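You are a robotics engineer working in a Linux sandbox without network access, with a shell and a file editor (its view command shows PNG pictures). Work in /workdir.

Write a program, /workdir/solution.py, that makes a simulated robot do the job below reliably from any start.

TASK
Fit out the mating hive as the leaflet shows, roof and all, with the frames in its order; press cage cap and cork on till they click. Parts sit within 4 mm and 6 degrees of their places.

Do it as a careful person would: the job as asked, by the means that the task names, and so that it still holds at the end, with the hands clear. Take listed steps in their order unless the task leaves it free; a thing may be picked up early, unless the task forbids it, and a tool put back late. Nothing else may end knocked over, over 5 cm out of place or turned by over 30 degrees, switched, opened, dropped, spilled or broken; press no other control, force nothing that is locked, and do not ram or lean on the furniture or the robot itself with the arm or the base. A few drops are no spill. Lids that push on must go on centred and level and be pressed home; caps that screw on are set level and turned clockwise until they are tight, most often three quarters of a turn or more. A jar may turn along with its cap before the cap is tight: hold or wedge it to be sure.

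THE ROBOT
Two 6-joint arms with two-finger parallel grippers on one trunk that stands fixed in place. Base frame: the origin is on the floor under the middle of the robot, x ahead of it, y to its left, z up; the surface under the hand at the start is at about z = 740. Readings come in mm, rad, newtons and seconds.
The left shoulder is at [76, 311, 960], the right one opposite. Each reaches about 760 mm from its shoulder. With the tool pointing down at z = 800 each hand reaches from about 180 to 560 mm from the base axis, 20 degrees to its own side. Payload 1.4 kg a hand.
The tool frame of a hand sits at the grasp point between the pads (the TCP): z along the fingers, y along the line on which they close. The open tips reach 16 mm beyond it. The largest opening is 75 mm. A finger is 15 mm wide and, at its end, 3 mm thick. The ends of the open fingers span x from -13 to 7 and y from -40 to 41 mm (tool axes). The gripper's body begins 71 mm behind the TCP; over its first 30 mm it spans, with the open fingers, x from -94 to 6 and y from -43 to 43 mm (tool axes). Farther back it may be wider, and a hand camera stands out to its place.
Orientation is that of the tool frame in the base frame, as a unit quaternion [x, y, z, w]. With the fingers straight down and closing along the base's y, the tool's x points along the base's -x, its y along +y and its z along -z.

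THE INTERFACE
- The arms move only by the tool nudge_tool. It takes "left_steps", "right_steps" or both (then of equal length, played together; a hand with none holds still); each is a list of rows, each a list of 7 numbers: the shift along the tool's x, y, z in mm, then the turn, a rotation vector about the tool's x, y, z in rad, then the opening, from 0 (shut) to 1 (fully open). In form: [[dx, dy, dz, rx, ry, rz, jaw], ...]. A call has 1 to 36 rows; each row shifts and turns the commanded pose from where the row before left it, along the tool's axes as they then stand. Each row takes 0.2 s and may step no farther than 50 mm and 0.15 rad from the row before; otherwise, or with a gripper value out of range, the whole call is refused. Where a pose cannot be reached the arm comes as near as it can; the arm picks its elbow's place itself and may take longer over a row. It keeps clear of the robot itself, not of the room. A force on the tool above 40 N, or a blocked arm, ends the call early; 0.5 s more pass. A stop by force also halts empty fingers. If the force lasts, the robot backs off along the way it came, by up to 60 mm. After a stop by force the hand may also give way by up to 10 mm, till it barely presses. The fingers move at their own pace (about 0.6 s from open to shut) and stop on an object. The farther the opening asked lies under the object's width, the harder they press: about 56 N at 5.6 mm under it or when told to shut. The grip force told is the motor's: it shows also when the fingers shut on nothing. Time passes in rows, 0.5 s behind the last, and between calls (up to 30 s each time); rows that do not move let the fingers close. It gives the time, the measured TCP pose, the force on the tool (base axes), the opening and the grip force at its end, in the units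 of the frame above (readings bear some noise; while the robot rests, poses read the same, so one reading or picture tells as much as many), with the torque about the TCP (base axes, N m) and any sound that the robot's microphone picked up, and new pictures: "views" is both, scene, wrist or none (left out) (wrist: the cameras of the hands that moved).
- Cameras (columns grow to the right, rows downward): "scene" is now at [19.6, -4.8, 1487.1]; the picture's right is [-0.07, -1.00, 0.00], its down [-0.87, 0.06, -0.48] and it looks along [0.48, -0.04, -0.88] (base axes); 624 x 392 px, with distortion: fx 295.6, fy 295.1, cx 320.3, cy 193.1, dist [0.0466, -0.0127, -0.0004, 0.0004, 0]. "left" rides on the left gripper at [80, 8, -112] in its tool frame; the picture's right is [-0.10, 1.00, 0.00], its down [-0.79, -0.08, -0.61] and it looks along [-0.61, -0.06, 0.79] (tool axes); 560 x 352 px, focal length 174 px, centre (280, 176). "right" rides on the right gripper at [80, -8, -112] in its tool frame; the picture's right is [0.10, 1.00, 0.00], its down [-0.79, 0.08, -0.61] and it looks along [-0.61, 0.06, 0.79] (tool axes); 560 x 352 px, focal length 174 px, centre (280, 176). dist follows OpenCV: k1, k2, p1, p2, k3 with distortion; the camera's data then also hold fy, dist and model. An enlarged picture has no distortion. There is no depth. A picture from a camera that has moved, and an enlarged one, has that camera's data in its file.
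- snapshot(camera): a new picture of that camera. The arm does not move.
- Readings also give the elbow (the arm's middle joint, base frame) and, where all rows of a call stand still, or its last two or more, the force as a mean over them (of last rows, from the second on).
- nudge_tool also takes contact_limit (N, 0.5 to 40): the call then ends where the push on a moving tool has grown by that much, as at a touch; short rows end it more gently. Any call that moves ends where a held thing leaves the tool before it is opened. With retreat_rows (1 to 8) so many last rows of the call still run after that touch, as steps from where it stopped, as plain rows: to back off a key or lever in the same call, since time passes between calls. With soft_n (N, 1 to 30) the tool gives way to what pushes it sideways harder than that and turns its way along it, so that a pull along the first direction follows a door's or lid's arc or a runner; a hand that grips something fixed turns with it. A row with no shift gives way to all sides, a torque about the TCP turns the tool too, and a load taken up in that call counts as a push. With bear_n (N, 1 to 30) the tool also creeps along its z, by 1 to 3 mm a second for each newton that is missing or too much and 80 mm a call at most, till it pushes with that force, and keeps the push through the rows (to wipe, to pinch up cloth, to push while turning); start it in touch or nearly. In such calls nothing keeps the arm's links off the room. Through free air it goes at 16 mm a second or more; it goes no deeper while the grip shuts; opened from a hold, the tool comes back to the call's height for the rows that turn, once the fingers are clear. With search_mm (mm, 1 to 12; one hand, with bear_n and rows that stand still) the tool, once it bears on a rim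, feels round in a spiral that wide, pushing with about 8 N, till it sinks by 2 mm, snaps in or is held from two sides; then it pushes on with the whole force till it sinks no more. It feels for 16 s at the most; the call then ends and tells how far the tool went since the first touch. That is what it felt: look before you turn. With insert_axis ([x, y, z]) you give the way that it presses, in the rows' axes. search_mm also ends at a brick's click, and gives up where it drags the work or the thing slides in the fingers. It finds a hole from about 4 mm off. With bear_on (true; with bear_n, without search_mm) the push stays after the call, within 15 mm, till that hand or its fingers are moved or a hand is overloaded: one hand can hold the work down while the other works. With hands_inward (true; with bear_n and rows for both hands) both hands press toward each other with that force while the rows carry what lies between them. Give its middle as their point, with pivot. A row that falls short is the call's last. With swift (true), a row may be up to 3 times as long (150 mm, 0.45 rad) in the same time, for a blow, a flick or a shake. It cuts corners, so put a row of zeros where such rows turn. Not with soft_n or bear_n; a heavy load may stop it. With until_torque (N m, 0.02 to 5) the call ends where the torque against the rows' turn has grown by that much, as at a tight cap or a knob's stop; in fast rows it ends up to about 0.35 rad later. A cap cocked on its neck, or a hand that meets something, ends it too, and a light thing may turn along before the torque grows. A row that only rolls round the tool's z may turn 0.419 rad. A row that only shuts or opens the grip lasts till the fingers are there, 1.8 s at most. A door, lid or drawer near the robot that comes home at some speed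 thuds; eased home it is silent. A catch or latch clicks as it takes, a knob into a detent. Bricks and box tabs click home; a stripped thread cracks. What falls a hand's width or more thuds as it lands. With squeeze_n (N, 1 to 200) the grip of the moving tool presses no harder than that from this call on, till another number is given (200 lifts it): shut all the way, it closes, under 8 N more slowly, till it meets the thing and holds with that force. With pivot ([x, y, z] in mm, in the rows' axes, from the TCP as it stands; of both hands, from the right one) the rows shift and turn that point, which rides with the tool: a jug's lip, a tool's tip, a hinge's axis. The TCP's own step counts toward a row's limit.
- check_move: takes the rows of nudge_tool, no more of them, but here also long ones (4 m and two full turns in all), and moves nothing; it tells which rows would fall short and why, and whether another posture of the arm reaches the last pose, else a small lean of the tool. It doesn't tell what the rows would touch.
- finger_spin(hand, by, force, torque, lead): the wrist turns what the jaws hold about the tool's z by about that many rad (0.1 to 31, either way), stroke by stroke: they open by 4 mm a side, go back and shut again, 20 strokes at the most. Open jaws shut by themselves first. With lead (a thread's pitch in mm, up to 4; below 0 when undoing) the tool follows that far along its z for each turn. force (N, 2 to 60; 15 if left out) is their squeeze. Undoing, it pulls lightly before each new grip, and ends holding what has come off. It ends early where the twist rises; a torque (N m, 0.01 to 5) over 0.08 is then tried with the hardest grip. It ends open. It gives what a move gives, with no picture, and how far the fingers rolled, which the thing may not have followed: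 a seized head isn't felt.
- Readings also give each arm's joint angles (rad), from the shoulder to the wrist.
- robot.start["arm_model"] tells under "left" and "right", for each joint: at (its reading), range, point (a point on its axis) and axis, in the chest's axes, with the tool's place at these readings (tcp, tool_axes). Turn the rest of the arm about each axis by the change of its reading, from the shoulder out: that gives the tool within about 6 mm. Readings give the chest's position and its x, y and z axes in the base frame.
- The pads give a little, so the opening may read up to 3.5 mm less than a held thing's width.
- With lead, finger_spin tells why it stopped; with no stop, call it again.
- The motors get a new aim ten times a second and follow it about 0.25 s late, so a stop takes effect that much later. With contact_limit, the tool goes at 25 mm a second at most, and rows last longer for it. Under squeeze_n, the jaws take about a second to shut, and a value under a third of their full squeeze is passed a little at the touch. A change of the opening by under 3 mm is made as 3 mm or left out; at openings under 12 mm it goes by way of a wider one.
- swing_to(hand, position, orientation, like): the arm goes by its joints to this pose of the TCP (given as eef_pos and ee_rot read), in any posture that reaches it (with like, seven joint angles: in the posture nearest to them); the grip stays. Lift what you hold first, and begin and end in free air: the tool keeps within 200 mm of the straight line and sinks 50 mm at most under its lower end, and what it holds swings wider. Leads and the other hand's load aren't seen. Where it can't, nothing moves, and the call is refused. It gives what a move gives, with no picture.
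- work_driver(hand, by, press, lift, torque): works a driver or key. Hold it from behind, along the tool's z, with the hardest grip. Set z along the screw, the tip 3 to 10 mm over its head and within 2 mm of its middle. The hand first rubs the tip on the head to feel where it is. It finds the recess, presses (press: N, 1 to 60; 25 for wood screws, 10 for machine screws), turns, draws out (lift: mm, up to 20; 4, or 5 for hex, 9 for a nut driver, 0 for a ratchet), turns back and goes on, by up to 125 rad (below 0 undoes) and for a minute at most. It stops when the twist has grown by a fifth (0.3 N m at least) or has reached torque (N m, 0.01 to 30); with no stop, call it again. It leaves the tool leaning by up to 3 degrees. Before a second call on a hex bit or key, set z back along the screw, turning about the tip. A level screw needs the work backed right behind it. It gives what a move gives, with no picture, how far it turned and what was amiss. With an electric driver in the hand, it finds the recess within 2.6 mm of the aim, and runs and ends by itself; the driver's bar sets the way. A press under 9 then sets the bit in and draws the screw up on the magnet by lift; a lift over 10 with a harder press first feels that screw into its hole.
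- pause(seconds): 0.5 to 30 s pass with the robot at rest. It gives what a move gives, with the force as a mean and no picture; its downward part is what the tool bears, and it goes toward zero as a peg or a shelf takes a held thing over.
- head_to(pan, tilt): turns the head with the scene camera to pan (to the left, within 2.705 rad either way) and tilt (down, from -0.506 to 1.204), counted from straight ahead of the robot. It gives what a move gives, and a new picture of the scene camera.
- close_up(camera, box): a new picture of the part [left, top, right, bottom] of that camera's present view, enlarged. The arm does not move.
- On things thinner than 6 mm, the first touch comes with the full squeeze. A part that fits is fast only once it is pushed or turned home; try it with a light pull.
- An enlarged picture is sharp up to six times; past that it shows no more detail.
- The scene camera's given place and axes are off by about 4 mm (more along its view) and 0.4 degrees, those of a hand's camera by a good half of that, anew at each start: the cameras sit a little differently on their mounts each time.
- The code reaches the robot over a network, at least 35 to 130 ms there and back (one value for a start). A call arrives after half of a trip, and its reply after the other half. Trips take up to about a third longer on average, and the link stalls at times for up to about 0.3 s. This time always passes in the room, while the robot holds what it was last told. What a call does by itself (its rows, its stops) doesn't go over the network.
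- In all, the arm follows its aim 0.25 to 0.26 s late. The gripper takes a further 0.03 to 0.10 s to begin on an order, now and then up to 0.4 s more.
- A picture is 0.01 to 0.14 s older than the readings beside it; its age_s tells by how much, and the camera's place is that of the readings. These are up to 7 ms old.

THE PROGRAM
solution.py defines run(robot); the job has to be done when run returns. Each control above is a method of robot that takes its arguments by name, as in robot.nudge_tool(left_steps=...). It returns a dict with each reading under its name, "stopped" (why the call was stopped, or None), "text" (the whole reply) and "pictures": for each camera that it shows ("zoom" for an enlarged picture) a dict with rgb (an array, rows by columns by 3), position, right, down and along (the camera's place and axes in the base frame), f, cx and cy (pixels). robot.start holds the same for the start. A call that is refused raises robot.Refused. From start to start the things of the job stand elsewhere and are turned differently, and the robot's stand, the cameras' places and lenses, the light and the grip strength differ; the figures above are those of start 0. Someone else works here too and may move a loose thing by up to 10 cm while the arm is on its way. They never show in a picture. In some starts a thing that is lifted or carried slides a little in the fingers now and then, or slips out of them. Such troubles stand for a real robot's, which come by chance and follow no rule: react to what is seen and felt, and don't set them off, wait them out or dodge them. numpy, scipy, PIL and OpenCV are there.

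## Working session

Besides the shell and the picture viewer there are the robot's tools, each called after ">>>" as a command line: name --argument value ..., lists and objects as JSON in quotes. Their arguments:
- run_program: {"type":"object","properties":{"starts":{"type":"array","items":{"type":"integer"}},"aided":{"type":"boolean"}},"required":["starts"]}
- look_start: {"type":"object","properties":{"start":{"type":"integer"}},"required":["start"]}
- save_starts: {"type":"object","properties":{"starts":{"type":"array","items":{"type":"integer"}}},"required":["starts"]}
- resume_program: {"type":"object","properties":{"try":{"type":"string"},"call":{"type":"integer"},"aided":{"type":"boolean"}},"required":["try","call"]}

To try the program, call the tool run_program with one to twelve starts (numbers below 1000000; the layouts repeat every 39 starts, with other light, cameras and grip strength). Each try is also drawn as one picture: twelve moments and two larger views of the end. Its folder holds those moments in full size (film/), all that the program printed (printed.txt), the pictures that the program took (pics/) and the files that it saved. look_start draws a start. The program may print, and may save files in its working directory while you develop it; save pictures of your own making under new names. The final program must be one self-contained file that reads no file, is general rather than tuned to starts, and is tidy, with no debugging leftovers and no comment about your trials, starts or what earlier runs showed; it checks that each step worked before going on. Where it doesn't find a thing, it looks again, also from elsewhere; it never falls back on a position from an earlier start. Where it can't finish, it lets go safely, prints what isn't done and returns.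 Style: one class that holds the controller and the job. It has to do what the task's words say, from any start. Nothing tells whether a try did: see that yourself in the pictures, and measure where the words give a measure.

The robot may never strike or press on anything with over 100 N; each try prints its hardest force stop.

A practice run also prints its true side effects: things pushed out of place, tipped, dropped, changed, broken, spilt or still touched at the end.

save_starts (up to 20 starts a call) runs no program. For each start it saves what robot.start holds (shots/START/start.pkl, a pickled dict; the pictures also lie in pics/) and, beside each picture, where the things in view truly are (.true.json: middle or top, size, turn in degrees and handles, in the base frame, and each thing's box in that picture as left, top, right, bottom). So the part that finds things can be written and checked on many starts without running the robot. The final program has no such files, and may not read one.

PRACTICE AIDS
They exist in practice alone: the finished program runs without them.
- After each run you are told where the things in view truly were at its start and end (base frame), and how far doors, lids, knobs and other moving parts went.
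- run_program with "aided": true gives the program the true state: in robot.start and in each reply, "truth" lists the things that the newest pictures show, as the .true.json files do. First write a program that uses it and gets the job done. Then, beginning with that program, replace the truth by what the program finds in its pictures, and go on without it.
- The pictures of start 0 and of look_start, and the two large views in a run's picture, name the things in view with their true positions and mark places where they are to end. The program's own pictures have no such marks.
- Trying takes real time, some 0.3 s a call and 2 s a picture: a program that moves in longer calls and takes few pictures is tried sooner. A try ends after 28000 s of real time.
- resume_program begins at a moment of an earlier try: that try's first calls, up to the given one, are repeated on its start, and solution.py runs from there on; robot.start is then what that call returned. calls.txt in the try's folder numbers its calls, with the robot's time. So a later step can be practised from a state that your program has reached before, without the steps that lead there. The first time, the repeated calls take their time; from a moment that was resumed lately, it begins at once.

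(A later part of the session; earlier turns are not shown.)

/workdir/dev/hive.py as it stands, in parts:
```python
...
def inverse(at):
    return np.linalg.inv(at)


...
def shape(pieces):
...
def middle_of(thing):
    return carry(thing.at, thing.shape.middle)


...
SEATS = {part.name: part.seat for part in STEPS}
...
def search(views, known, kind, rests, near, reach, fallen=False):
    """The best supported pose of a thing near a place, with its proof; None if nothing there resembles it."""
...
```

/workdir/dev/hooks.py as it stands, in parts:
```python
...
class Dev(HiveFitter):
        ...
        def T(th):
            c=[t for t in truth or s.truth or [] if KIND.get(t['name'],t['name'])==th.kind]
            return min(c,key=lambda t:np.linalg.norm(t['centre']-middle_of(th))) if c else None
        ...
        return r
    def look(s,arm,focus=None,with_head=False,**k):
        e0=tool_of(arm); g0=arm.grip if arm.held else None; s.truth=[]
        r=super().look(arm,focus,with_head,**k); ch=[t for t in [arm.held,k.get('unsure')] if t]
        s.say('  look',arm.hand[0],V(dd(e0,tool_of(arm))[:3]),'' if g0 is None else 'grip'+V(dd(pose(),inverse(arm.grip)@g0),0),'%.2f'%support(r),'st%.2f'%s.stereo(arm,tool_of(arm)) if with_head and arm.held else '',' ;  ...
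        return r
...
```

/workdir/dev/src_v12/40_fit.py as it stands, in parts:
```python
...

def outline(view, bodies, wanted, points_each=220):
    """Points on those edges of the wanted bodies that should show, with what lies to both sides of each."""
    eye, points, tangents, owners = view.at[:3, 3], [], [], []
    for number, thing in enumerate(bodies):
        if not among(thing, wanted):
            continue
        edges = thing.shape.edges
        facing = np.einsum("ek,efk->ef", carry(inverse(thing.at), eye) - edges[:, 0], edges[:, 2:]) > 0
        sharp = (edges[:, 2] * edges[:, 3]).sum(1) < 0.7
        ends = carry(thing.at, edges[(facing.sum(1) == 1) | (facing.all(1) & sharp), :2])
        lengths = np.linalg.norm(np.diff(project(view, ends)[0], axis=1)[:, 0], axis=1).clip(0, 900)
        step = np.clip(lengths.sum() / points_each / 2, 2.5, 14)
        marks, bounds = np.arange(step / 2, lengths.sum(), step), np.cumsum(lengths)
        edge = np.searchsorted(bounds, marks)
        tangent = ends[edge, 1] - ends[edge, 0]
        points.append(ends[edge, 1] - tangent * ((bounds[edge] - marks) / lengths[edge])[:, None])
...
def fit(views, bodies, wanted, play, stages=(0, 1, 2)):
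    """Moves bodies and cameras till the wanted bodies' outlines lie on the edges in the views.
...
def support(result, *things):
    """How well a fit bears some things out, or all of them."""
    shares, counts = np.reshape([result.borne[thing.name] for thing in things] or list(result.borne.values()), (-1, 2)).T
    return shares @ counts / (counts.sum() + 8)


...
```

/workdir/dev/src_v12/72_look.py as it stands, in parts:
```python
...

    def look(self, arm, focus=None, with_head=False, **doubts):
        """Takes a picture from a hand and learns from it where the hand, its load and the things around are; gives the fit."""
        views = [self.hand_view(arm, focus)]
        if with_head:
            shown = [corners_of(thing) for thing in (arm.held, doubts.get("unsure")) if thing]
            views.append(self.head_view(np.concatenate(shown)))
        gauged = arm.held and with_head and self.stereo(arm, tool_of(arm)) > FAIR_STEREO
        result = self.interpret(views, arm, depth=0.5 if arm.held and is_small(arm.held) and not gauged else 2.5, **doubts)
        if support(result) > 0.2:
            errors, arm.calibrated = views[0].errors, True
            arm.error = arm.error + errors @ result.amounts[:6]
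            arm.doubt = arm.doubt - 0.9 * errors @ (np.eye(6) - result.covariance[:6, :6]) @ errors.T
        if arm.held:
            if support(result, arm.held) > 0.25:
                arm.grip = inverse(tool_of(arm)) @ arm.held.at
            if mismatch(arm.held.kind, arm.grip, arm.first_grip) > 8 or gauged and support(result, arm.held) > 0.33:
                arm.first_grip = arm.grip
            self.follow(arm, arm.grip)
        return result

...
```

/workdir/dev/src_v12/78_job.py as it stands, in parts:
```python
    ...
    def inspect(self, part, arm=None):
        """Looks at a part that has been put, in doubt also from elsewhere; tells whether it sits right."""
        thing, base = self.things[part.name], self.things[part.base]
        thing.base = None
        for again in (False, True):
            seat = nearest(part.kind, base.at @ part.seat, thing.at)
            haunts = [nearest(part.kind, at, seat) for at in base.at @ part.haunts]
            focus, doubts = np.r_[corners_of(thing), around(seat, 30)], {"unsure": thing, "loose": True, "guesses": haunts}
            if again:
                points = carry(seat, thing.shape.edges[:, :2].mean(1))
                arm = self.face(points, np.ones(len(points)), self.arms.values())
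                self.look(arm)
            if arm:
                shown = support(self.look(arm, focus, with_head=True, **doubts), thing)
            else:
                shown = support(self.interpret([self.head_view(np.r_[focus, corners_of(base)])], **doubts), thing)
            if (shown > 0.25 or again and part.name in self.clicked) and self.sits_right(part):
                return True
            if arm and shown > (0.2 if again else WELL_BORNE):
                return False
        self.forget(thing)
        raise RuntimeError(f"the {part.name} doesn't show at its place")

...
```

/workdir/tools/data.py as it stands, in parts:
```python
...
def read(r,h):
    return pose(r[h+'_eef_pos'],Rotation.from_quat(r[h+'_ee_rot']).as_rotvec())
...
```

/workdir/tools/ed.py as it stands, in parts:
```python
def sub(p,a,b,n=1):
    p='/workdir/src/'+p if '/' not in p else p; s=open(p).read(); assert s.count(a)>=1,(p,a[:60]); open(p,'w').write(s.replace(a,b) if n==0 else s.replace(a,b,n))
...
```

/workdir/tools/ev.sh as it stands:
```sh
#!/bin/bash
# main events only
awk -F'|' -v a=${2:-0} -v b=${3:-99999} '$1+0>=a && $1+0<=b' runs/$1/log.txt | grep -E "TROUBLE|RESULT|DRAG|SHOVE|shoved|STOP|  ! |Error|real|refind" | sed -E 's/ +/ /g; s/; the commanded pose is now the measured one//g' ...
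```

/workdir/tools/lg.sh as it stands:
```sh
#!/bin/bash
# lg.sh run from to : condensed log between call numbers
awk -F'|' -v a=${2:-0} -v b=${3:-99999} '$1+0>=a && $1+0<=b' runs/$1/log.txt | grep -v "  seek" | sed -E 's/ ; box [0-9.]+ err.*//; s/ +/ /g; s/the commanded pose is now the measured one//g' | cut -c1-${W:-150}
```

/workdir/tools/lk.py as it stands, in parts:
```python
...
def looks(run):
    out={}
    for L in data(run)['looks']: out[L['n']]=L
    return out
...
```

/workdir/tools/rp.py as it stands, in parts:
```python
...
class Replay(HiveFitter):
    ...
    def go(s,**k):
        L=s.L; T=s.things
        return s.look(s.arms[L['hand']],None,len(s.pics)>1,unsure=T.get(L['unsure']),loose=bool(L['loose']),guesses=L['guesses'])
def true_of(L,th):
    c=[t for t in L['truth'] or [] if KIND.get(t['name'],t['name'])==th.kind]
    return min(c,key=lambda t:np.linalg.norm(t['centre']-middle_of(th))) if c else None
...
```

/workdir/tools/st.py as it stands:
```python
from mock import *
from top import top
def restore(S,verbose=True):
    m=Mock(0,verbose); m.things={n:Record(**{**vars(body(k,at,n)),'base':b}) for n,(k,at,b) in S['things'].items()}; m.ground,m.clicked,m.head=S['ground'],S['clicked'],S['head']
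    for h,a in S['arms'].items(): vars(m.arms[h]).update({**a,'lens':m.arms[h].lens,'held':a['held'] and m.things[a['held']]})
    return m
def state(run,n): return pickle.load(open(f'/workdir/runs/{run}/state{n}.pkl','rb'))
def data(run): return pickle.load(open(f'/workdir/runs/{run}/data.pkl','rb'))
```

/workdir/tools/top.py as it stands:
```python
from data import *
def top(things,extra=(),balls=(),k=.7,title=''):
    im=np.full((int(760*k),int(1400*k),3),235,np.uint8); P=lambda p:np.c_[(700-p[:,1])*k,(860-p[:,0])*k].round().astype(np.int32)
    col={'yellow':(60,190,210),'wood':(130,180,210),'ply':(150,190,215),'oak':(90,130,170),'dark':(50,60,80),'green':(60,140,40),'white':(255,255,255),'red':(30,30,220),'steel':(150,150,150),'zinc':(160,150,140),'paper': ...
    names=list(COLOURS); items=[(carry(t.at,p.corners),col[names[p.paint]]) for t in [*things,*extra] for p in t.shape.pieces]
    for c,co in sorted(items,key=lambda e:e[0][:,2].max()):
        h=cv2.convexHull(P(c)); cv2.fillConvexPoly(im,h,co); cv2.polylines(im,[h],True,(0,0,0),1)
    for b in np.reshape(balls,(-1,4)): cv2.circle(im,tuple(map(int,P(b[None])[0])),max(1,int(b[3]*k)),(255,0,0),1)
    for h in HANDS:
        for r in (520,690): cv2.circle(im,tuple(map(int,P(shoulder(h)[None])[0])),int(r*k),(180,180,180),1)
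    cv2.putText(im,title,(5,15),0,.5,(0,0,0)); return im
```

```bash
cd /workdir; W=190 tools/lg.sh 036_start192 742 990
```

```text
742|1165 look l [-0.3 -0.6 -0.1] 0.64 feede 0.78 rel[0.7 0.4 -0.5] TRUE[73.8 1.2 37.5] y1
742|1165 RESULT feeder True [0.4 1 0] [0 0 0.2]
742|1165 PINCH float left cost 9.3 open [37 20] tool [0 -4 83] z [3 -5 -8] at [369 400 782]
744|1171 look l [2 3.1 1] 0.56 float 0.60 err[-2.7 1.9 0]
746|1174 settle 3.5>1.8/1
747|1174 look l [-1.4 2.2 -0.3] 0.55 float 0.62 err[-3 2.5 0]
748|1175 settle 2.6>1.1/1
753|1182 settle 2.5>1.1/2
754|1183 opening 10.7
755|1185 show
758|1192 look l [-1.3 -0.2 -0.4] grip[0 -4 2 -1 1 0] 0.58 st0.66 float 0.45 rel[-2.1 0.8 -1] tilt 6/5 TRUE[24.2 -40.1 182.5] y144 ; feede 0.74 rel[0.4 0.4 -0.5] TRUE[73.8 1.2 37.5] y1
761|1195 look l [-1.3 -1 -1.9] grip[0 1 -1 1 -1 0] 0.56 st0.41 float 0.54 rel[0.5 0.3 -1] tilt 2/2 TRUE[75.5 0.1 152.5] y-179 ; feede 0.70 rel[0.6 0 -0.5] TRUE[73.8 1.2 37.5] y1
765|1199 look l [-2.4 -1.5 -1] grip[0 0 0 1 0 0] 0.59 st0.37 float 0.56 rel[-0.1 1 0.2] TRUE[78 2 131.5] y-180 ; feede 0.74 rel[0.6 0.2 -0.5] TRUE[73.8 1.2 37.5] y1
770|1204 settle 4.7>1.0/5
772|1204 look l [0.9 1 -0.2] grip[0 0 0 0 0 0] 0.59 st0.36 float 0.56 rel[0.4 1 0.4] tilt 1/1 TRUE[73.2 0.4 138.5] y-179 ; feede 0.71 rel[0.6 0.1 -0.5] TRUE[73.8 1.2 37.5] y1
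777|1210 settle 2.0>1.0/5
779|1210 look l [-0.2 -0.4 -0.3] grip[0 0 0 0 0 0] 0.60 st0.36 float 0.59 rel[0.4 1.3 0.2] tilt 1/1 TRUE[74.6 0.6 138.5] y-179 ; feede 0.74 rel[0.7 0.1 -0.5] TRUE[73.8 1.2 37.5] y1
786|1220 feed 2.9 [-2 -0.3 2.9 0.2 0 0.3] [-5 4 7]
788|1220 look l [-0.6 -0.7 -1.5] grip[0 0 0 0 0 0] 0.33 st0.00 float 0.16 rel[-7.1 -19.7 -22.1] tilt 62/0 TRUE[70.7 -5.9 71.5] y176
791|1224 ! nudge_tool stopped in row 2 (left hand): the force on the tool passed its limit at 43 N (the readings are from after the stop);  ['stopped in row 2 (left hand): the force on the t
792|1225 TROUBLE the left arm was stopped in row 2 (left hand): the force on the tool passed its limit at 43 N (the readings are from after the stop); 
797|1240 look l [1.5 1.1 2.9] grip[0 0 0 0 0 0] 0.38 float 0.07 err[-16.1 26 -27.4] tilt 78/1
798|1241 settle 3.9>1.3/1
804|1248 feed 0.4 [-1.9 -0.1 0.4 0.2 0.1 -0.1] [-1 1 1]
808|1252 look l [0.7 2.1 1.2] 0.46 float 0.17 err[-2.1 10.8 16] tilt 121/0
810|1252 refind float 0.09 [0 0 0 0 0 0] err[-2.1 10.8 16] tilt 121/0
815|1263 SURVEY
822|1263 refind crown board 0.63 [10 -56 0 0 0 -15] err[-1.8 -1.3 0]
824|1272 look l [-0.3 2.3 3.4] 0.54 
827|1290 look l [-1.5 2.1 0.2] 0.50 
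830|1323 look l [1.6 0.3 -0.7] 0.49 
834|1360 look r [0.8 1.2 3.8] 0.52 
838|1386 look l [2.1 2 0.2] 0.54 
841|1401 look l [-1.3 -3.2 -2.1] 0.58 
845|1434 look r [-1.4 -1.6 0.9] 0.53 
849|1450 look l [0.4 1.6 0.6] 0.49 
850|1450 STOP float [470 400 740]
850|1450 PINCH float left cost 9.0 open [37 37] tool [0 10 81] z [5 -6 -7] at [366 392 766]
852|1470 look l [1 3.1 0.2] 0.58 float 0.56 err[-1.6 1.9 0.1] tilt 121/122
854|1473 settle 2.7>0.5/1
855|1473 look l [0.1 -0.4 0] 0.48 float 0.61 err[-2.2 1.7 0.1] tilt 121/122
857|1475 settle 5.9>0.6/2
859|1477 settle 4.3>1.6/1
863|1482 settle 5.8>1.1/2
864|1484 opening 10.4
868|1494 look l [0 1.3 -0.1] grip[0 -1 0 0 0 0] 0.61 float 0.55 err[-2.8 2.5 0.8] tilt 2/2
869|1496 settle 4.0>1.2/1
875|1503 feed 4.0 [2.2 0.4 4 -0.6 -0.2 0.3] [-2 -5 7]
879|1508 look l [1.1 -1.2 -1.1] 0.65 float 0.63 err[-2.4 3 0]
879|1508 STOP float [370 20 740]
879|1508 PINCH float left cost 1.9 open [37 37] tool [0 0 79] z [0 0 -10] at [473 401 782]
881|1515 look l [0.2 1.3 -0.7] 0.57 float 0.55 err[-1.7 2.3 0]
883|1518 settle 4.0>2.4/1
884|1518 look l [-1.6 1 -1.2] 0.58 float 0.56 err[-2.8 2.9 0]
888|1522 settle 3.0>1.7/4
892|1527 opening 10.7
895|1534 look l [0.2 0.9 -0.9] grip[-1 0 0 0 0 0] 0.25 float 0.55 err[-1 0.4 1.1]
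896|1536 settle 2.9>0.9/1
902|1542 feed 3.6 [2 -1.3 3.5 -0.2 -0.3 0.1] [-4 2 3]
906|1546 look l [0.1 0.7 -2.4] 0.26 float 0.63 err[-0.1 2.9 0]
906|1546 PINCH float right cost 3.6 open [37 37] tool [-1 0 84] z [0 2 -10] at [371 20 782]
909|1558 look r [1 -0.9 -3.5] 0.46 float 0.63 err[-0.7 0.6 0]
912|1561 settle 4.0>1.9/2
913|1561 look r [-0.8 0.4 -0.9] 0.65 float 0.66 err[0 0.7 0]
916|1564 settle 2.8>1.2/3
918|1567 settle 2.3>0.9/1
923|1572 settle 3.7>0.9/3
924|1574 opening 10.4
928|1580 look r [1 3.3 2.2] grip[-3 0 2 1 1 -1] 0.23 st0.55 float 0.38 rel[-0.7 58.6 -2.3] TRUE[67 -63.9 151.5] y-3 ; feede 0.28 rel[-1.9 -6.1 -3.5] tilt 3/0 TRUE[76.1 2.1 40.5] y-1
932|1584 look r [0.8 0.9 -1.3] grip[1 0 -2 0 -1 0] 0.28 st0.54 float 0.51 rel[-0.8 58.7 -2.2] tilt 1/2 TRUE[70.6 -63.4 141.5] y-2 ; feede 0.32 rel[-2.2 -5.7 -3.5] tilt 3/0 TRUE[76.1 2.1 40.5
934|1587 settle 2.8>0.9/2
936|1587 look r [0.5 0.7 0.6] grip[0 0 -1 0 0 0] 0.27 st0.54 float 0.48 rel[-2.3 58.5 -1] tilt 1/0 TRUE[70.6 -62 140.5] y-2 ; feede 0.32 rel[-2 -6.5 -3.5] tilt 3/0 TRUE[76.1 2.1 40.5] y-1
937|1590 settle 1.9>0.9/1
939|1590 look r [0 0.3 0.2] grip[0 0 0 0 0 0] 0.27 st0.54 float 0.48 rel[-2.5 59.1 -0.8] tilt 1/0 TRUE[71.3 -62.8 139.5] y-2 ; feede 0.34 rel[-1.8 -6.8 -3.5] tilt 3/0 TRUE[76.1 2.1 40.5] y-1
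941|1594 settle 1.6>0.8/2
945|1598 feed 86.3 [-0.2 0.5 86.3 0.3 -0.6 0.1] [-1 0 8]
949|1600 look r [-0.1 0.1 0.8] grip[1 0 0 0 0 0] 0.28 st0.54 float 0.51 rel[-2.2 58.1 -0.3] tilt 1/0 TRUE[73.4 -63.6 139.5] y-2 ; feede 0.34 rel[-2.8 -7.8 -3.5] tilt 3/0 TRUE[76.8 1.4 40.5] 
953|1606 feed 87.0 [-1.3 -0.1 87 0.2 0.1 -0.2] [6 1 9]
957|1610 settle 2.7>1.5/2
959|1610 look r [0.8 -0.5 0.1] grip[1 0 -1 0 0 0] 0.28 st0.52 float 0.49 rel[-1.9 57.1 0] tilt 1/0 TRUE[69.9 -62.7 140.5] y-3 ; feede 0.33 rel[-3 -8 -3.5] tilt 3/0 TRUE[76.8 1.4 40.5] y-1
964|1616 settle 2.1>1.0/5
966|1616 look r [0.3 0.6 0.5] grip[0 0 0 0 0 0] 0.27 st0.52 float 0.48 rel[-2.6 57.5 -0.5] tilt 1/0 TRUE[69.1 -64.8 139.5] y-2 ; feede 0.31 rel[-3.2 -8.4 -3.5] tilt 3/0 TRUE[76.8 1.4 40.5] y
970|1622 settle 1.8>0.4/4
972|1622 look r [-0.5 0.1 -0.5] grip[0 0 1 0 0 0] 0.28 st0.53 float 0.50 rel[-2.6 58.1 -0.4] TRUE[70.4 -66.3 137.5] y-2 ; feede 0.34 rel[-2.6 -8.8 -3.5] tilt 3/0 TRUE[76.8 1.4 40.5] y-1
976|1628 feed 85.9 [-0.1 0.3 85.9 0.1 -0.5 -0.1] [-4 -2 7]
980|1632 settle 3.5>0.6/2
982|1632 look r [0.4 1.4 0.9] grip[1 0 0 0 0 0] 0.28 st0.53 float 0.50 rel[-2.2 57.5 -1] tilt 1/0 TRUE[73.2 -66.4 139.5] y-2 ; feede 0.34 rel[-2.8 -9.2 -3.5] tilt 3/0 TRUE[76.8 1.4 40.5] y-1
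986|1638 feed 86.5 [-1 -0.1 86.5 -0.2 0.4 -0.1] [4 1 13]
986|1638 TROUBLE the float doesn't go in
990|1645 look r [1.3 -2.9 -1.8] grip[0 0 0 0 0 0] 0.45 float 0.51 err[-0.8 1.6 0.7] tilt 2/2
```

```bash
cd /workdir/tools; export OMP_NUM_THREADS=1; python3 lk.py 1.0 036_start189:780,790,844; cd ..; awk -F'|' '$1+0>=766 && $1+0<=844' runs/036_start189/log.txt | grep -o "; box.*" | head; W=200 tools/ev.sh 036_start190 | grep -B3 -A2 TROUBLE
```

```text
; box 0.53 err[3.8 -1 0.5]
; box 0.57 err[3.4 0.3 0.5]
; box 0.49 err[4.1 -0.4 0.5]
; box 0.49 err[6.2 1.6 0.5]
; box 0.28 err[8.1 1 0.5]
; box 0.45 err[4.3 -0.6 0.5]
; box 0.35 err[6.7 0.3 0.5]
; box 0.39 err[6.4 1.5 0.5]
; box 0.30 err[10.5 3.4 0.5]
; box 0.49 err[11 4.7 0.5]
1052|1544 RESULT feeder True [0 1.4 0] [0 0 -0.2]
1102|1600 RESULT float False [-1.7 -3.2 3.3] [-2.2 0.4 -0.2]
1106|1608 refind float 0.39 [0 0 0 0 0 0] rel[1.1 1.9 2.2] tilt 0/2 TRUE[70.7 -3.6 41.5] y179
1119|1624 TROUBLE the right arm doesn't reach
1215|1715 RESULT float True [-0.7 2.2 0] [0 0 0.2]
1217|1721 RESULT foundation frame True [-0.3 0.9 0] [0 0 0.2]
```

View /tmp/m.png

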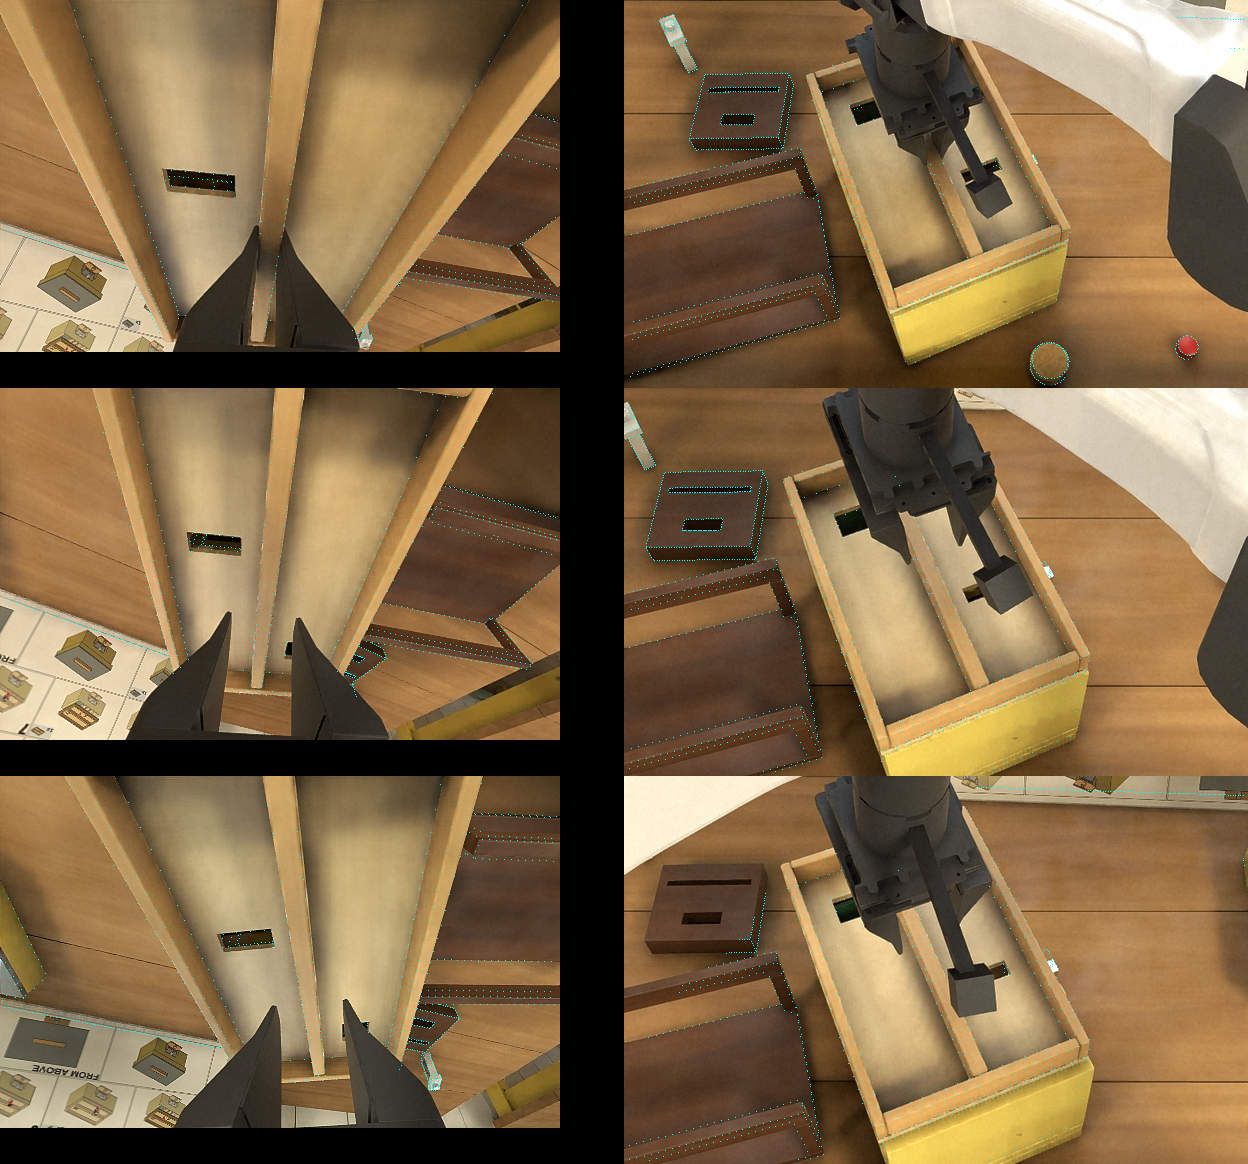

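```bash
cd /workdir; W=190 tools/lg.sh 036_start190 1075 1135; cat tools/st.py; cat tools/rp.py | head -40
```

```text
1075|1576 look r [0 1 0.3] grip[0 -1 -1 0 -1 0] 0.67 st0.24 float 0.56 rel[0.7 -0.3 0] tilt 2/1 TRUE[72.6 -0.1 141.5] y-179 ; feede 0.81 rel[-0.3 0.1 -0.5] TRUE[74.4 1.2 37.5] y-180
1080|1581 settle 2.5>1.2/5
1082|1581 look r [0.7 -0.6 0.4] grip[0 0 0 0 0 0] 0.66 st0.28 float 0.57 rel[0.5 -0.1 -0.3] tilt 2/1 TRUE[72.6 2.2 139.5] y-180 ; feede 0.81 rel[-0.3 0.2 -0.5] TRUE[74.4 1.2 37.5] y-180
1088|1590 feed -0.9 [1.1 0.5 -0.9 0 0.2 -0.1] [0 -1 2]
1090|1590 look r [-0.4 -1.2 0.8] grip[1 4 1 3 0 0] 0.61 st0.00 float 0.28 rel[0.9 1.4 -1.5] tilt 1/3 TRUE[72.2 3.5 48.5] y-180
1095|1595 settle 8.0>1.2/5
1097|1595 look r [0.3 0.1 0] grip[0 0 0 0 0 0] 0.60 st0.00 float 0.30 rel[1.3 1.4 -1.1] tilt 3/1 TRUE[71.6 -1.8 46.5] y-180
1102|1600 look r [0.2 1.7 -0.3] 0.62 float 0.51 rel[1 2.7 2.3] tilt 0/2 TRUE[70.7 -3.6 41.5] y179
1102|1600 RESULT float False [-1.7 -3.2 3.3] [-2.2 0.4 -0.2]
1102|1600 PINCH float right cost 6.9 open [20 20] tool [0 0 91] z [0 0 -10] at [321 -176 826]
1104|1608 look r [-2.6 2 1.6] 0.69 float 0.36 rel[1.1 1.9 2.2] tilt 0/2 TRUE[70.7 -3.6 41.5] y179
1106|1608 refind float 0.39 [0 0 0 0 0 0] rel[1.1 1.9 2.2] tilt 0/2 TRUE[70.7 -3.6 41.5] y179
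1108|1613 settle 2.6>2.0/1
1109|1613 look r [-1.7 -0.8 -0.2] 0.72 float 0.48 rel[2.1 0.6 -3.5] tilt 0/4 TRUE[70.7 -3.6 41.5] y179
1112|1616 settle 6.8>0.7/3
1114|1618 settle 2.8>1.4/1
1118|1623 settle 2.6>1.1/2
1119|1624 opening 10.3
1119|1624 TROUBLE the right arm doesn't reach
1124|1634 SURVEY
1131|1634 PINCH float right cost 8.0 open [20 37] tool [-5 0 90] z [3 2 -9] at [319 -172 820]
1133|1639 look r [-1 -2.7 0.2] 0.71 float 0.52 rel[-0.6 -2.2 -2] tilt 0/4 TRUE[71.2 -2.7 41.5] y179
1135|1642 settle 3.9>0.8/1
from mock import *
from top import top
def restore(S,verbose=True):
    m=Mock(0,verbose); m.things={n:Record(**{**vars(body(k,at,n)),'base':b}) for n,(k,at,b) in S['things'].items()}; m.ground,m.clicked,m.head=S['ground'],S['clicked'],S['head']
    for h,a in S['arms'].items(): vars(m.arms[h]).update({**a,'lens':m.arms[h].lens,'held':a['held'] and m.things[a['held']]})
    return m
def state(run,n): return pickle.load(open(f'/workdir/runs/{run}/state{n}.pkl','rb'))
def data(run): return pickle.load(open(f'/workdir/runs/{run}/data.pkl','rb'))
"replay of recorded looks with the present code"
from lk import *
KIND={'hive box':'box','mouse guard':'guard','frame feeder':'feeder','feeder float':'float','queen cage':'cage','cage cap':'cap','feed cork':'cork','hive roof':'roof','frame rack':'rack'}
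class Replay(HiveFitter):
    def __init__(s,run,L):
        super().__init__(Fake); S=L['pre']; s.things=things_of(S); s.ground,s.clicked,s.head=S['ground'],set(S['clicked']),S['head']
        for h,a in S['arms'].items(): vars(s.arms[h]).update({'jump':JUMP,**a,'lens':s.arms[h].lens,'held':a['held'] and s.things[a['held']]})
        s.pics=[pic_of(run,L['n']-len(L['views'])+1+k) for k in range(len(L['views']))]; s.L=L
    def order(s,control,camera,**k): p=s.pics[camera=='scene']; return {'pictures':{'zoom':p,camera:p}}
    def go(s,**k):
        L=s.L; T=s.things
        return s.look(s.arms[L['hand']],None,len(s.pics)>1,unsure=T.get(L['unsure']),loose=bool(L['loose']),guesses=L['guesses'])
def true_of(L,th):
    c=[t for t in L['truth'] or [] if KIND.get(t['name'],t['name'])==th.kind]
    return min(c,key=lambda t:np.linalg.norm(t['centre']-middle_of(th))) if c else None
def rel_err(m,L,a,b):
    ta,tb=true_of(L,a),true_of(L,b)
    if ta and tb: return (middle_of(a)-ta['centre'])-(middle_of(b)-tb['centre']),np.arccos(a.at[2,2].clip(-1,1))/DEG-ta['tilt']
if __name__=='__main__':
    hive.SWELLING=float(os.environ.get('SW',hive.SWELLING)); kinds=sys.argv[1].split(','); E={}
    for run in sys.argv[2:]:
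        for n,L in looks(run).items():
            held=L['hand'] and L['pre']['arms'][L['hand']]['held']
            if not held or not L['unsure'] or not any(k in held for k in kinds): continue
            m=Replay(run,L); r=m.go(); a,b=m.things[held],m.things[L['unsure']]; e=rel_err(m,L,a,b)
            if e is None: continue
            E.setdefault((run,a.kind),[]).append(np.r_[e[0],e[1],support(r,a),support(r,b)])
            if os.environ.get('V'): print(run,n,held,'st%.2f'%m.stereo(m.arms[L['hand']],tool_of(m.arms[L['hand']])) if len(m.pics)>1 else '-',e[0].round(1),'%.0f'%e[1],'%.2f %.2f'%(support(r,a),support(r,b)))
    for k,v in E.items():
        v=np.array(v); print(k,len(v),'mean',v[:,:4].mean(0).round(1),'rms xy %.1f z %.1f tilt %.1f'%(np.sqrt((v[:,:2]**2).sum(1).mean()),np.sqrt((v[:,2]**2).mean()),np.sqrt((v[:,3]**2).mean())),'sup',v[:,4:].mean(0).round(2))
```

```bash
cd /workdir; python3 - <<'EOF'
import glob,re
for f in sorted(glob.glob('runs/03[2456]*/log.txt')):
    L=open(f).read().split('\n')
    for i,l in enumerate(L):
        if 'RESULT float' in l:
            out=[]
            for m in L[max(i-14,0):i]:
                g=re.search(r'grip(\[.*?\]).*float ([\d.]+) rel(\[.*?\]).*?TRUE\[(.*?)\]',m)
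                if g and float(g[4].split()[2])<145: out.append('g%s %s e%s T[%s]'%(g[1].replace(' ',','),g[2][1:],g[3],g[4]))
                elif 'feed ' in m: out=out[-1:]+['F']
            g=re.search(r'float.*?TRUE\[(.*?)\]',L[i-1])
            if 'F' in out: print(f[9:17],' '.join(out[:1]+out[2:3]+out[3:][-1:]),'=>',g and g[1])
EOF
```

```text
start78/ g[0,0,0,0,0,0] .52 e[1.7 -0.9 -1.8] T[73.6 1 140.5] => 75.3 2.5 41.5
start81/ g[1,0,3,-1,3,0] .77 e[0.6 -0.8 -2.5] T[73.8 1.4 128.5] => 74.7 0.9 41.5
start91/ g[0,0,0,0,0,0] .62 e[1.1 0.3 -0.4] T[73.8 -2.7 138.5] => 71 -2.3 41.5
start99/ g[0,0,0,1,0,0] .69 e[0.2 0.9 -0.2] T[75 -0.1 136.5] => 72.3 0.6 41.5
start121 g[1,0,1,0,-2,0] .47 e[5.5 0.7 -3.3] T[70 3.4 141.5] g[1,0,0,-1,-1,0] .29 e[5.3 0.3 -2.9] T[69.9 2 51.5] g[14,1,-1,0,-7,0] .32 e[-3.3 0.3 -1.9] T[69.1 -0.1 55.5] => 74.7 -0.5 41.5
start122 g[0,0,1,-1,0,0] .62 e[0 0.4 -1.8] T[74.7 -0.5 139.5] g[0,4,-2,3,0,0] .62 e[0 -2.7 0.1] T[73.4 1 48.5] g[0,3,-1,2,0,0] .52 e[0.2 -1.5 -0.8] T[73.3 -0.4 82.5] => 72.5 -1.1 41.5
start123 g[0,-1,2,-2,0,0] .63 e[0.6 0.8 -2.3] T[73.4 -0.5 132.5] g[0,-2,-3,-1,0,0] .44 e[1.5 2.3 -0.8] T[72.2 1.1 48.5] g[0,1,1,1,0,0] .64 e[0.4 -0.4 -0.6] T[73.4 -0.5 61.5] => 73.8 2.3 41.5
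start124 g[0,0,0,1,0,0] .60 e[0.6 0.4 0.3] T[75.7 1.9 135.5] g[0,2,0,2,0,0] .54 e[1.1 -0.8 -0.7] T[73.5 1.2 51.5] g[0,2,0,1,0,0] .56 e[0.5 -1.3 -0.9] T[73.5 1.2 58.5] => 73.5 -0.3 41.5
start132 g[0,0,0,0,0,0] .66 e[0.5 -0.4 0] T[74.1 -1.7 138.5] g[2,0,0,1,-2,0] .43 e[-0.5 -1 0.4] T[74.8 1.4 46.5] g[-1,0,0,0,1,0] .46 e[-0.4 -0.7 -0.1] T[75.8 1.5 51.5] => 74.8 1.4 41.5
start133 g[0,0,0,0,0,0] .56 e[1.3 -1 0.2] T[72.2 3.5 139.5] g[-2,2,0,1,2,0] .40 e[1.6 -2.3 -1.7] T[70.4 2.5 55.5] g[-1,3,0,2,1,0] .33 e[1.2 -3.2 0.7] T[74.1 0 69.5] => 72.8 -1.8 41.5
start164 g[0,0,0,0,0,0] .62 e[1.3 0.7 -0.3] T[71.7 -0.5 136.5] g[-1,-4,0,-2,1,0] .46 e[0.4 -1.6 0.7] T[72.5 0.2 47.5] g[0,-1,0,0,0,0] .41 e[0.3 -2.8 0.6] T[72.5 1.6 47.5] => 76.6 -1.4 41.5
start166 g[0,0,0,0,0,0] .63 e[0.2 0 -0.5] T[73.3 -1.8 139.5] g[1,2,0,2,0,0] .29 e[0.4 -1.6 -1.2] T[74.2 -1.3 48.5] g[0,0,0,0,0,0] .28 e[0.4 -1.3 -0.8] T[73.7 1.8 58.5] => 74.1 3.2 41.5
start166 g[0,0,0,0,0,0] .63 e[0.2 0 -0.9] T[73.7 1.8 140.5] g[0,2,0,1,1,0] .25 e[0.6 -0.8 -1.1] T[73.2 0.5 42.5] g[0,0,0,0,0,0] .26 e[0.4 -1.2 -0.6] T[74.1 0.9 58.5] => 73.7 1.8 41.5
start167 g[1,0,-1,0,-1,-1] .58 e[0.9 -1.4 -0.3] T[75.5 1 140.5] g[-2,0,0,1,1,1] .40 e[1.7 -0.7 0.1] T[76.4 -0.1 49.5] g[5,0,-1,0,-4,0] .40 e[3.6 0 -0.3] T[79 4.6 42.5] => 72 -2.5 41.5
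start167 g[0,0,0,0,0,0] .63 e[1.1 0.7 -0.8] T[73.1 -1.6 140.5] g[0,1,0,0,-1,-1] .35 e[2.5 -0.6 -1.4] T[72.8 -3.6 42.5] g[1,0,0,0,-1,0] .47 e[1.1 -0.3 -0.9] T[72.3 -0.5 59.5] => 73.1 -1.6 41.5
start168 g[0,0,1,0,0,0] .61 e[0.5 -0.6 -0.2] T[73.4 0.8 137.5] g[2,0,0,0,-2,0] .36 e[1 0.1 -0.3] T[74.8 0.8 47.5] g[1,0,0,0,-1,0] .37 e[0.4 0.2 -1.1] T[74.1 0.1 59.5] => 73.4 0.8 41.5
start173 g[0,0,1,0,0,0] .63 e[1.2 0.8 0.4] T[73 -0.7 137.5] g[0,-3,0,-2,0,0] .37 e[0.5 -1.5 0.3] T[72.3 0 44.5] g[1,1,0,1,0,0] .35 e[0.7 -0.9 -0.7] T[73.8 1.4 53.5] => 73.2 3.6 41.5
start174 g[0,0,0,0,0,0] .64 e[1.1 0.7 -0.5] T[73 -0.5 138.5] g[0,0,0,0,0,-1] .42 e[1.6 1.1 -0.5] T[74 -0.5 46.5] g[0,0,0,0,0,0] .41 e[1.6 1.3 -1.2] T[73 0.5 59.5] => 75 0.5 41.5
start175 g[0,0,0,0,0,0] .64 e[2.2 0.3 -2.4] T[72.9 -1.4 140.5] g[-1,-5,1,-3,0,0] .46 e[0.8 2.3 -1.1] T[74.6 0.1 45.5] g[0,-1,0,-1,0,0] .45 e[1.1 1.1 -0.3] T[72 -1.1 60.5] => 73.7 0.4 41.5
start178 g[0,0,0,0,0,0] .65 e[1.5 -0.4 -0.8] T[74 1.5 140.5] g[-1,0,0,0,0,0] .43 e[2.3 -0.1 -1.6] T[72 2.5 44.5] g[0,0,0,0,0,0] .45 e[2.7 0 -1.6] T[71 0.5 47.5] => 71 0.5 41.5
start185 g[0,0,0,0,0,0] .63 e[-1.7 -1.7 1.1] T[75.1 -0.3 136.5] g[4,-1,-1,0,-4,0] .31 e[-3.2 -1.2 2.4] T[75.8 1.8 46.5] g[0,0,0,0,0,0] .62 e[-2.9 -1.1 2] T[74.8 1.7 91.5] => 76 -0.2 41.5
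start186 g[0,0,0,0,0,0] .66 e[0.5 1.7 -0.4] T[72.7 -0.8 139.5] g[-1,0,-1,1,1,-1] .41 e[1 0.9 -0.9] T[73.7 -1.1 49.5] g[-1,0,0,0,1,0] .52 e[0.2 0.6 -0.8] T[73 0.2 67.5] => 73.7 -1.1 41.5
start188 g[0,0,0,0,0,0] .65 e[3.2 0.9 0.3] T[72.4 0.7 135.5] g[4,-1,-2,0,-4,0] .40 e[4 -0.7 1.6] T[72 -1.5 54.5] g[1,0,0,0,0,0] .31 e[4.6 -0.2 1.7] T[70.7 -0.9 50.5] => 73.9 -1 41.5
start189 g[0,0,0,0,0,0] .65 e[-2.3 0.7 0.3] T[75.5 -0.7 137.5] g[-2,-1,-1,0,2,0] .38 e[-2.5 -0.4 1.7] T[75.9 0.2 47.5] g[-1,0,0,0,0,0] .43 e[-3.3 -0.5 1.2] T[78.1 0.4 51.5] => 72.7 0.5 41.5
start190 g[0,0,0,0,0,0] .57 e[0.5 -0.1 -0.3] T[72.6 2.2 139.5] g[1,4,1,3,0,0] .28 e[0.9 1.4 -1.5] T[72.2 3.5 48.5] g[0,0,0,0,0,0] .30 e[1.3 1.4 -1.1] T[71.6 -1.8 46.5] => 70.7 -3.6 41.5
start190 g[0,0,0,0,3,0] .56 e[2.1 0.5 -0.8] T[74.3 -1 139.5] g[3,-1,-2,0,-3,0] .39 e[2.1 0.6 0.8] T[73.9 -1.9 42.5] g[3,0,0,0,-2,0] .51 e[1.9 -0.1 1.2] T[73.1 0.8 53.5] => 73.1 0.8 41.5
start193 g[0,0,0,0,0,0] .60 e[2.4 0.8 -0.8] T[73 -1.1 140.5] g[-2,0,0,0,2,0] .32 e[3.6 -0.2 -1.5] T[72.5 -3 48.5] g[0,0,0,0,0,0] .38 e[6.3 0.1 -0.8] T[78.3 3.8 41.5] => 74.7 1.6 41.5
```

```bash
cd /workdir; cat > /tmp/e3.py <<'EOF'
import sys; sys.path[:0]=['/workdir/tools','/workdir']
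from ed import *
# box rim under the crown board
sub('40_fit.py','''        edges = thing.shape.edges
        facing''','''        edges = telling_edges(thing, bodies)
        facing''')
sub('40_fit.py','''def outline(view''','''def telling_edges(thing, bodies):
    """A body's edges; but not the rim of the box under the crown board, for it would be taken for that board's edge."""
    edges, top = thing.shape.edges, thing.at @ SEATS["crown board"]
    covered = thing.kind == "box" and any(
        other.kind == "crown board" and (np.abs((inverse(top) @ other.at)[:3, 3]) < (30, 30, 12)).all() for other in bodies)
    return edges[edges[:, :2, 2].min(1) < 120] if covered else edges


def outline(view''')
sub('72_look.py','''    def look(self, arm, focus=None, with_head=False, **doubts):
        """Takes a picture from a hand and learns from it where the hand, its load and the things around are; gives the fit."""''','''    def look(self, arm, focus=None, with_head=False, beside=None, **doubts):
        """Takes a picture from a hand and learns from it where the hand, its load and the things around are; gives the fit.

        The head may add a picture of the load, the unsure thing and another beside them.
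        """''')
sub('72_look.py','for thing in (arm.held, doubts.get("unsure")) if thing]','for thing in (arm.held, doubts.get("unsure"), beside) if thing]')
sub('78_job.py','''                shown = support(self.look(arm, focus, with_head=True, **doubts), thing)''','''                shown = support(self.look(arm, focus, True, base if part.name == "crown board" else None, **doubts), thing)''')
sub('/workdir/dev/hooks.py','def look(s,arm,focus=None,with_head=False,**k):','def look(s,arm,focus=None,with_head=False,beside=None,**k):')
sub('/workdir/dev/hooks.py','r=super().look(arm,focus,with_head,**k)','r=super().look(arm,focus,with_head,beside,**k)')
EOF
python3 /tmp/e3.py; python3 build.py; cd tools; export OMP_NUM_THREADS=1; cat > sur.py <<'EOF'
"support of the bystanders in recorded looks"
from rp import *
for a in sys.argv[1:]:
    run,lo,hi,st=a.split(':'); out=[]
    LL=[(n,L) for n,L in looks(run).items() if L['hand'] and int(lo)<=n<=int(hi)][::int(st)]
    for n,L in LL:
        m=Replay(run,L); r=m.go()
        for name,(sh,c) in r.borne.items():
            t=m.things[name]
            if not t.base and c>25 and sh<.25 and t is not m.arms[L['hand']].held:
                tr=true_of(L,t); out.append('%d %s %.2f/%d all%.2f e%s'%(n,name[:5],sh,c,support(r),'%.0f'%np.linalg.norm(tr['centre']-middle_of(t)) if tr else '?'))
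    print(run,len(LL),' | '.join(out))
EOF
python3 sur.py 036_start192:20:190:1 036_start192:804:940:1 036_start193:20:900:2 036_start186:20:900:2
```

```text
036_start192 22 20 box 0.19/126 all0.59 e53 | 23 box 0.19/48 all0.72 e53 | 27 box 0.03/151 all0.61 e53 | 29 box 0.02/89 all0.57 e53 | 39 box 0.11/356 all0.51 e53 | 58 box 0.14/461 all0.40 e53 | 60 box 0.06/151 all0.39 e53 | 74 box 0.03/145 all0.51 e53 | 76 box 0.09/174 all0.41 e53 | 79 box 0.07/51 all0.37 e53 | 79 secon 0.16/36 all0.37 e5 | 89 box 0.10/115 all0.47 e53 | 92 box 0.11/341 all0.34 e53 | 107 box 0.07/300 all0.36 e56 | 110 box 0.10/246 all0.40 e56 | 122 box 0.08/187 all0.43 e56 | 124 box 0.07/133 all0.53 e56 | 128 box 0.15/26 all0.51 e56 | 140 box 0.04/185 all0.38 e56 | 159 box 0.06/85 all0.55 e61 | 159 cork 0.09/61 all0.55 e2 | 162 box 0.09/167 all0.40 e61 | 162 cork 0.19/95 all0.40 e2 | 173 box 0.06/139 all0.46 e61 | 177 box 0.07/188 all0.39 e61 | 177 crown 0.13/51 all0.39 e1 | 177 float 0.13/150 all0.39 e0 | 177 cork 0.02/89 all0.39 e3
036_start192 23 808 float 0.18/132 all0.47 e19 | 827 box 0.16/37 all0.50 e60 | 830 box 0.21/60 all0.49 e60 | 834 box 0.12/85 all0.52 e60 | 841 box 0.10/62 all0.58 e60 | 855 box 0.21/40 all0.48 e60 | 895 box 0.13/182 all0.25 e60 | 906 box 0.14/179 all0.26 e60 | 909 box 0.04/127 all0.47 e60 | 928 box 0.15/296 all0.24 e60 | 932 box 0.13/372 all0.28 e60 | 936 box 0.12/366 all0.27 e60 | 939 box 0.13/377 all0.27 e60
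036_start193 71 105 feede 0.08/130 all0.55 e4 | 105 cork 0.15/37 all0.55 e6 | 321 parts 0.01/70 all0.60 e?
036_start186 70 321 parts 0.01/71 all0.59 e3 | 832 cork 0.01/219 all0.09 e80
```

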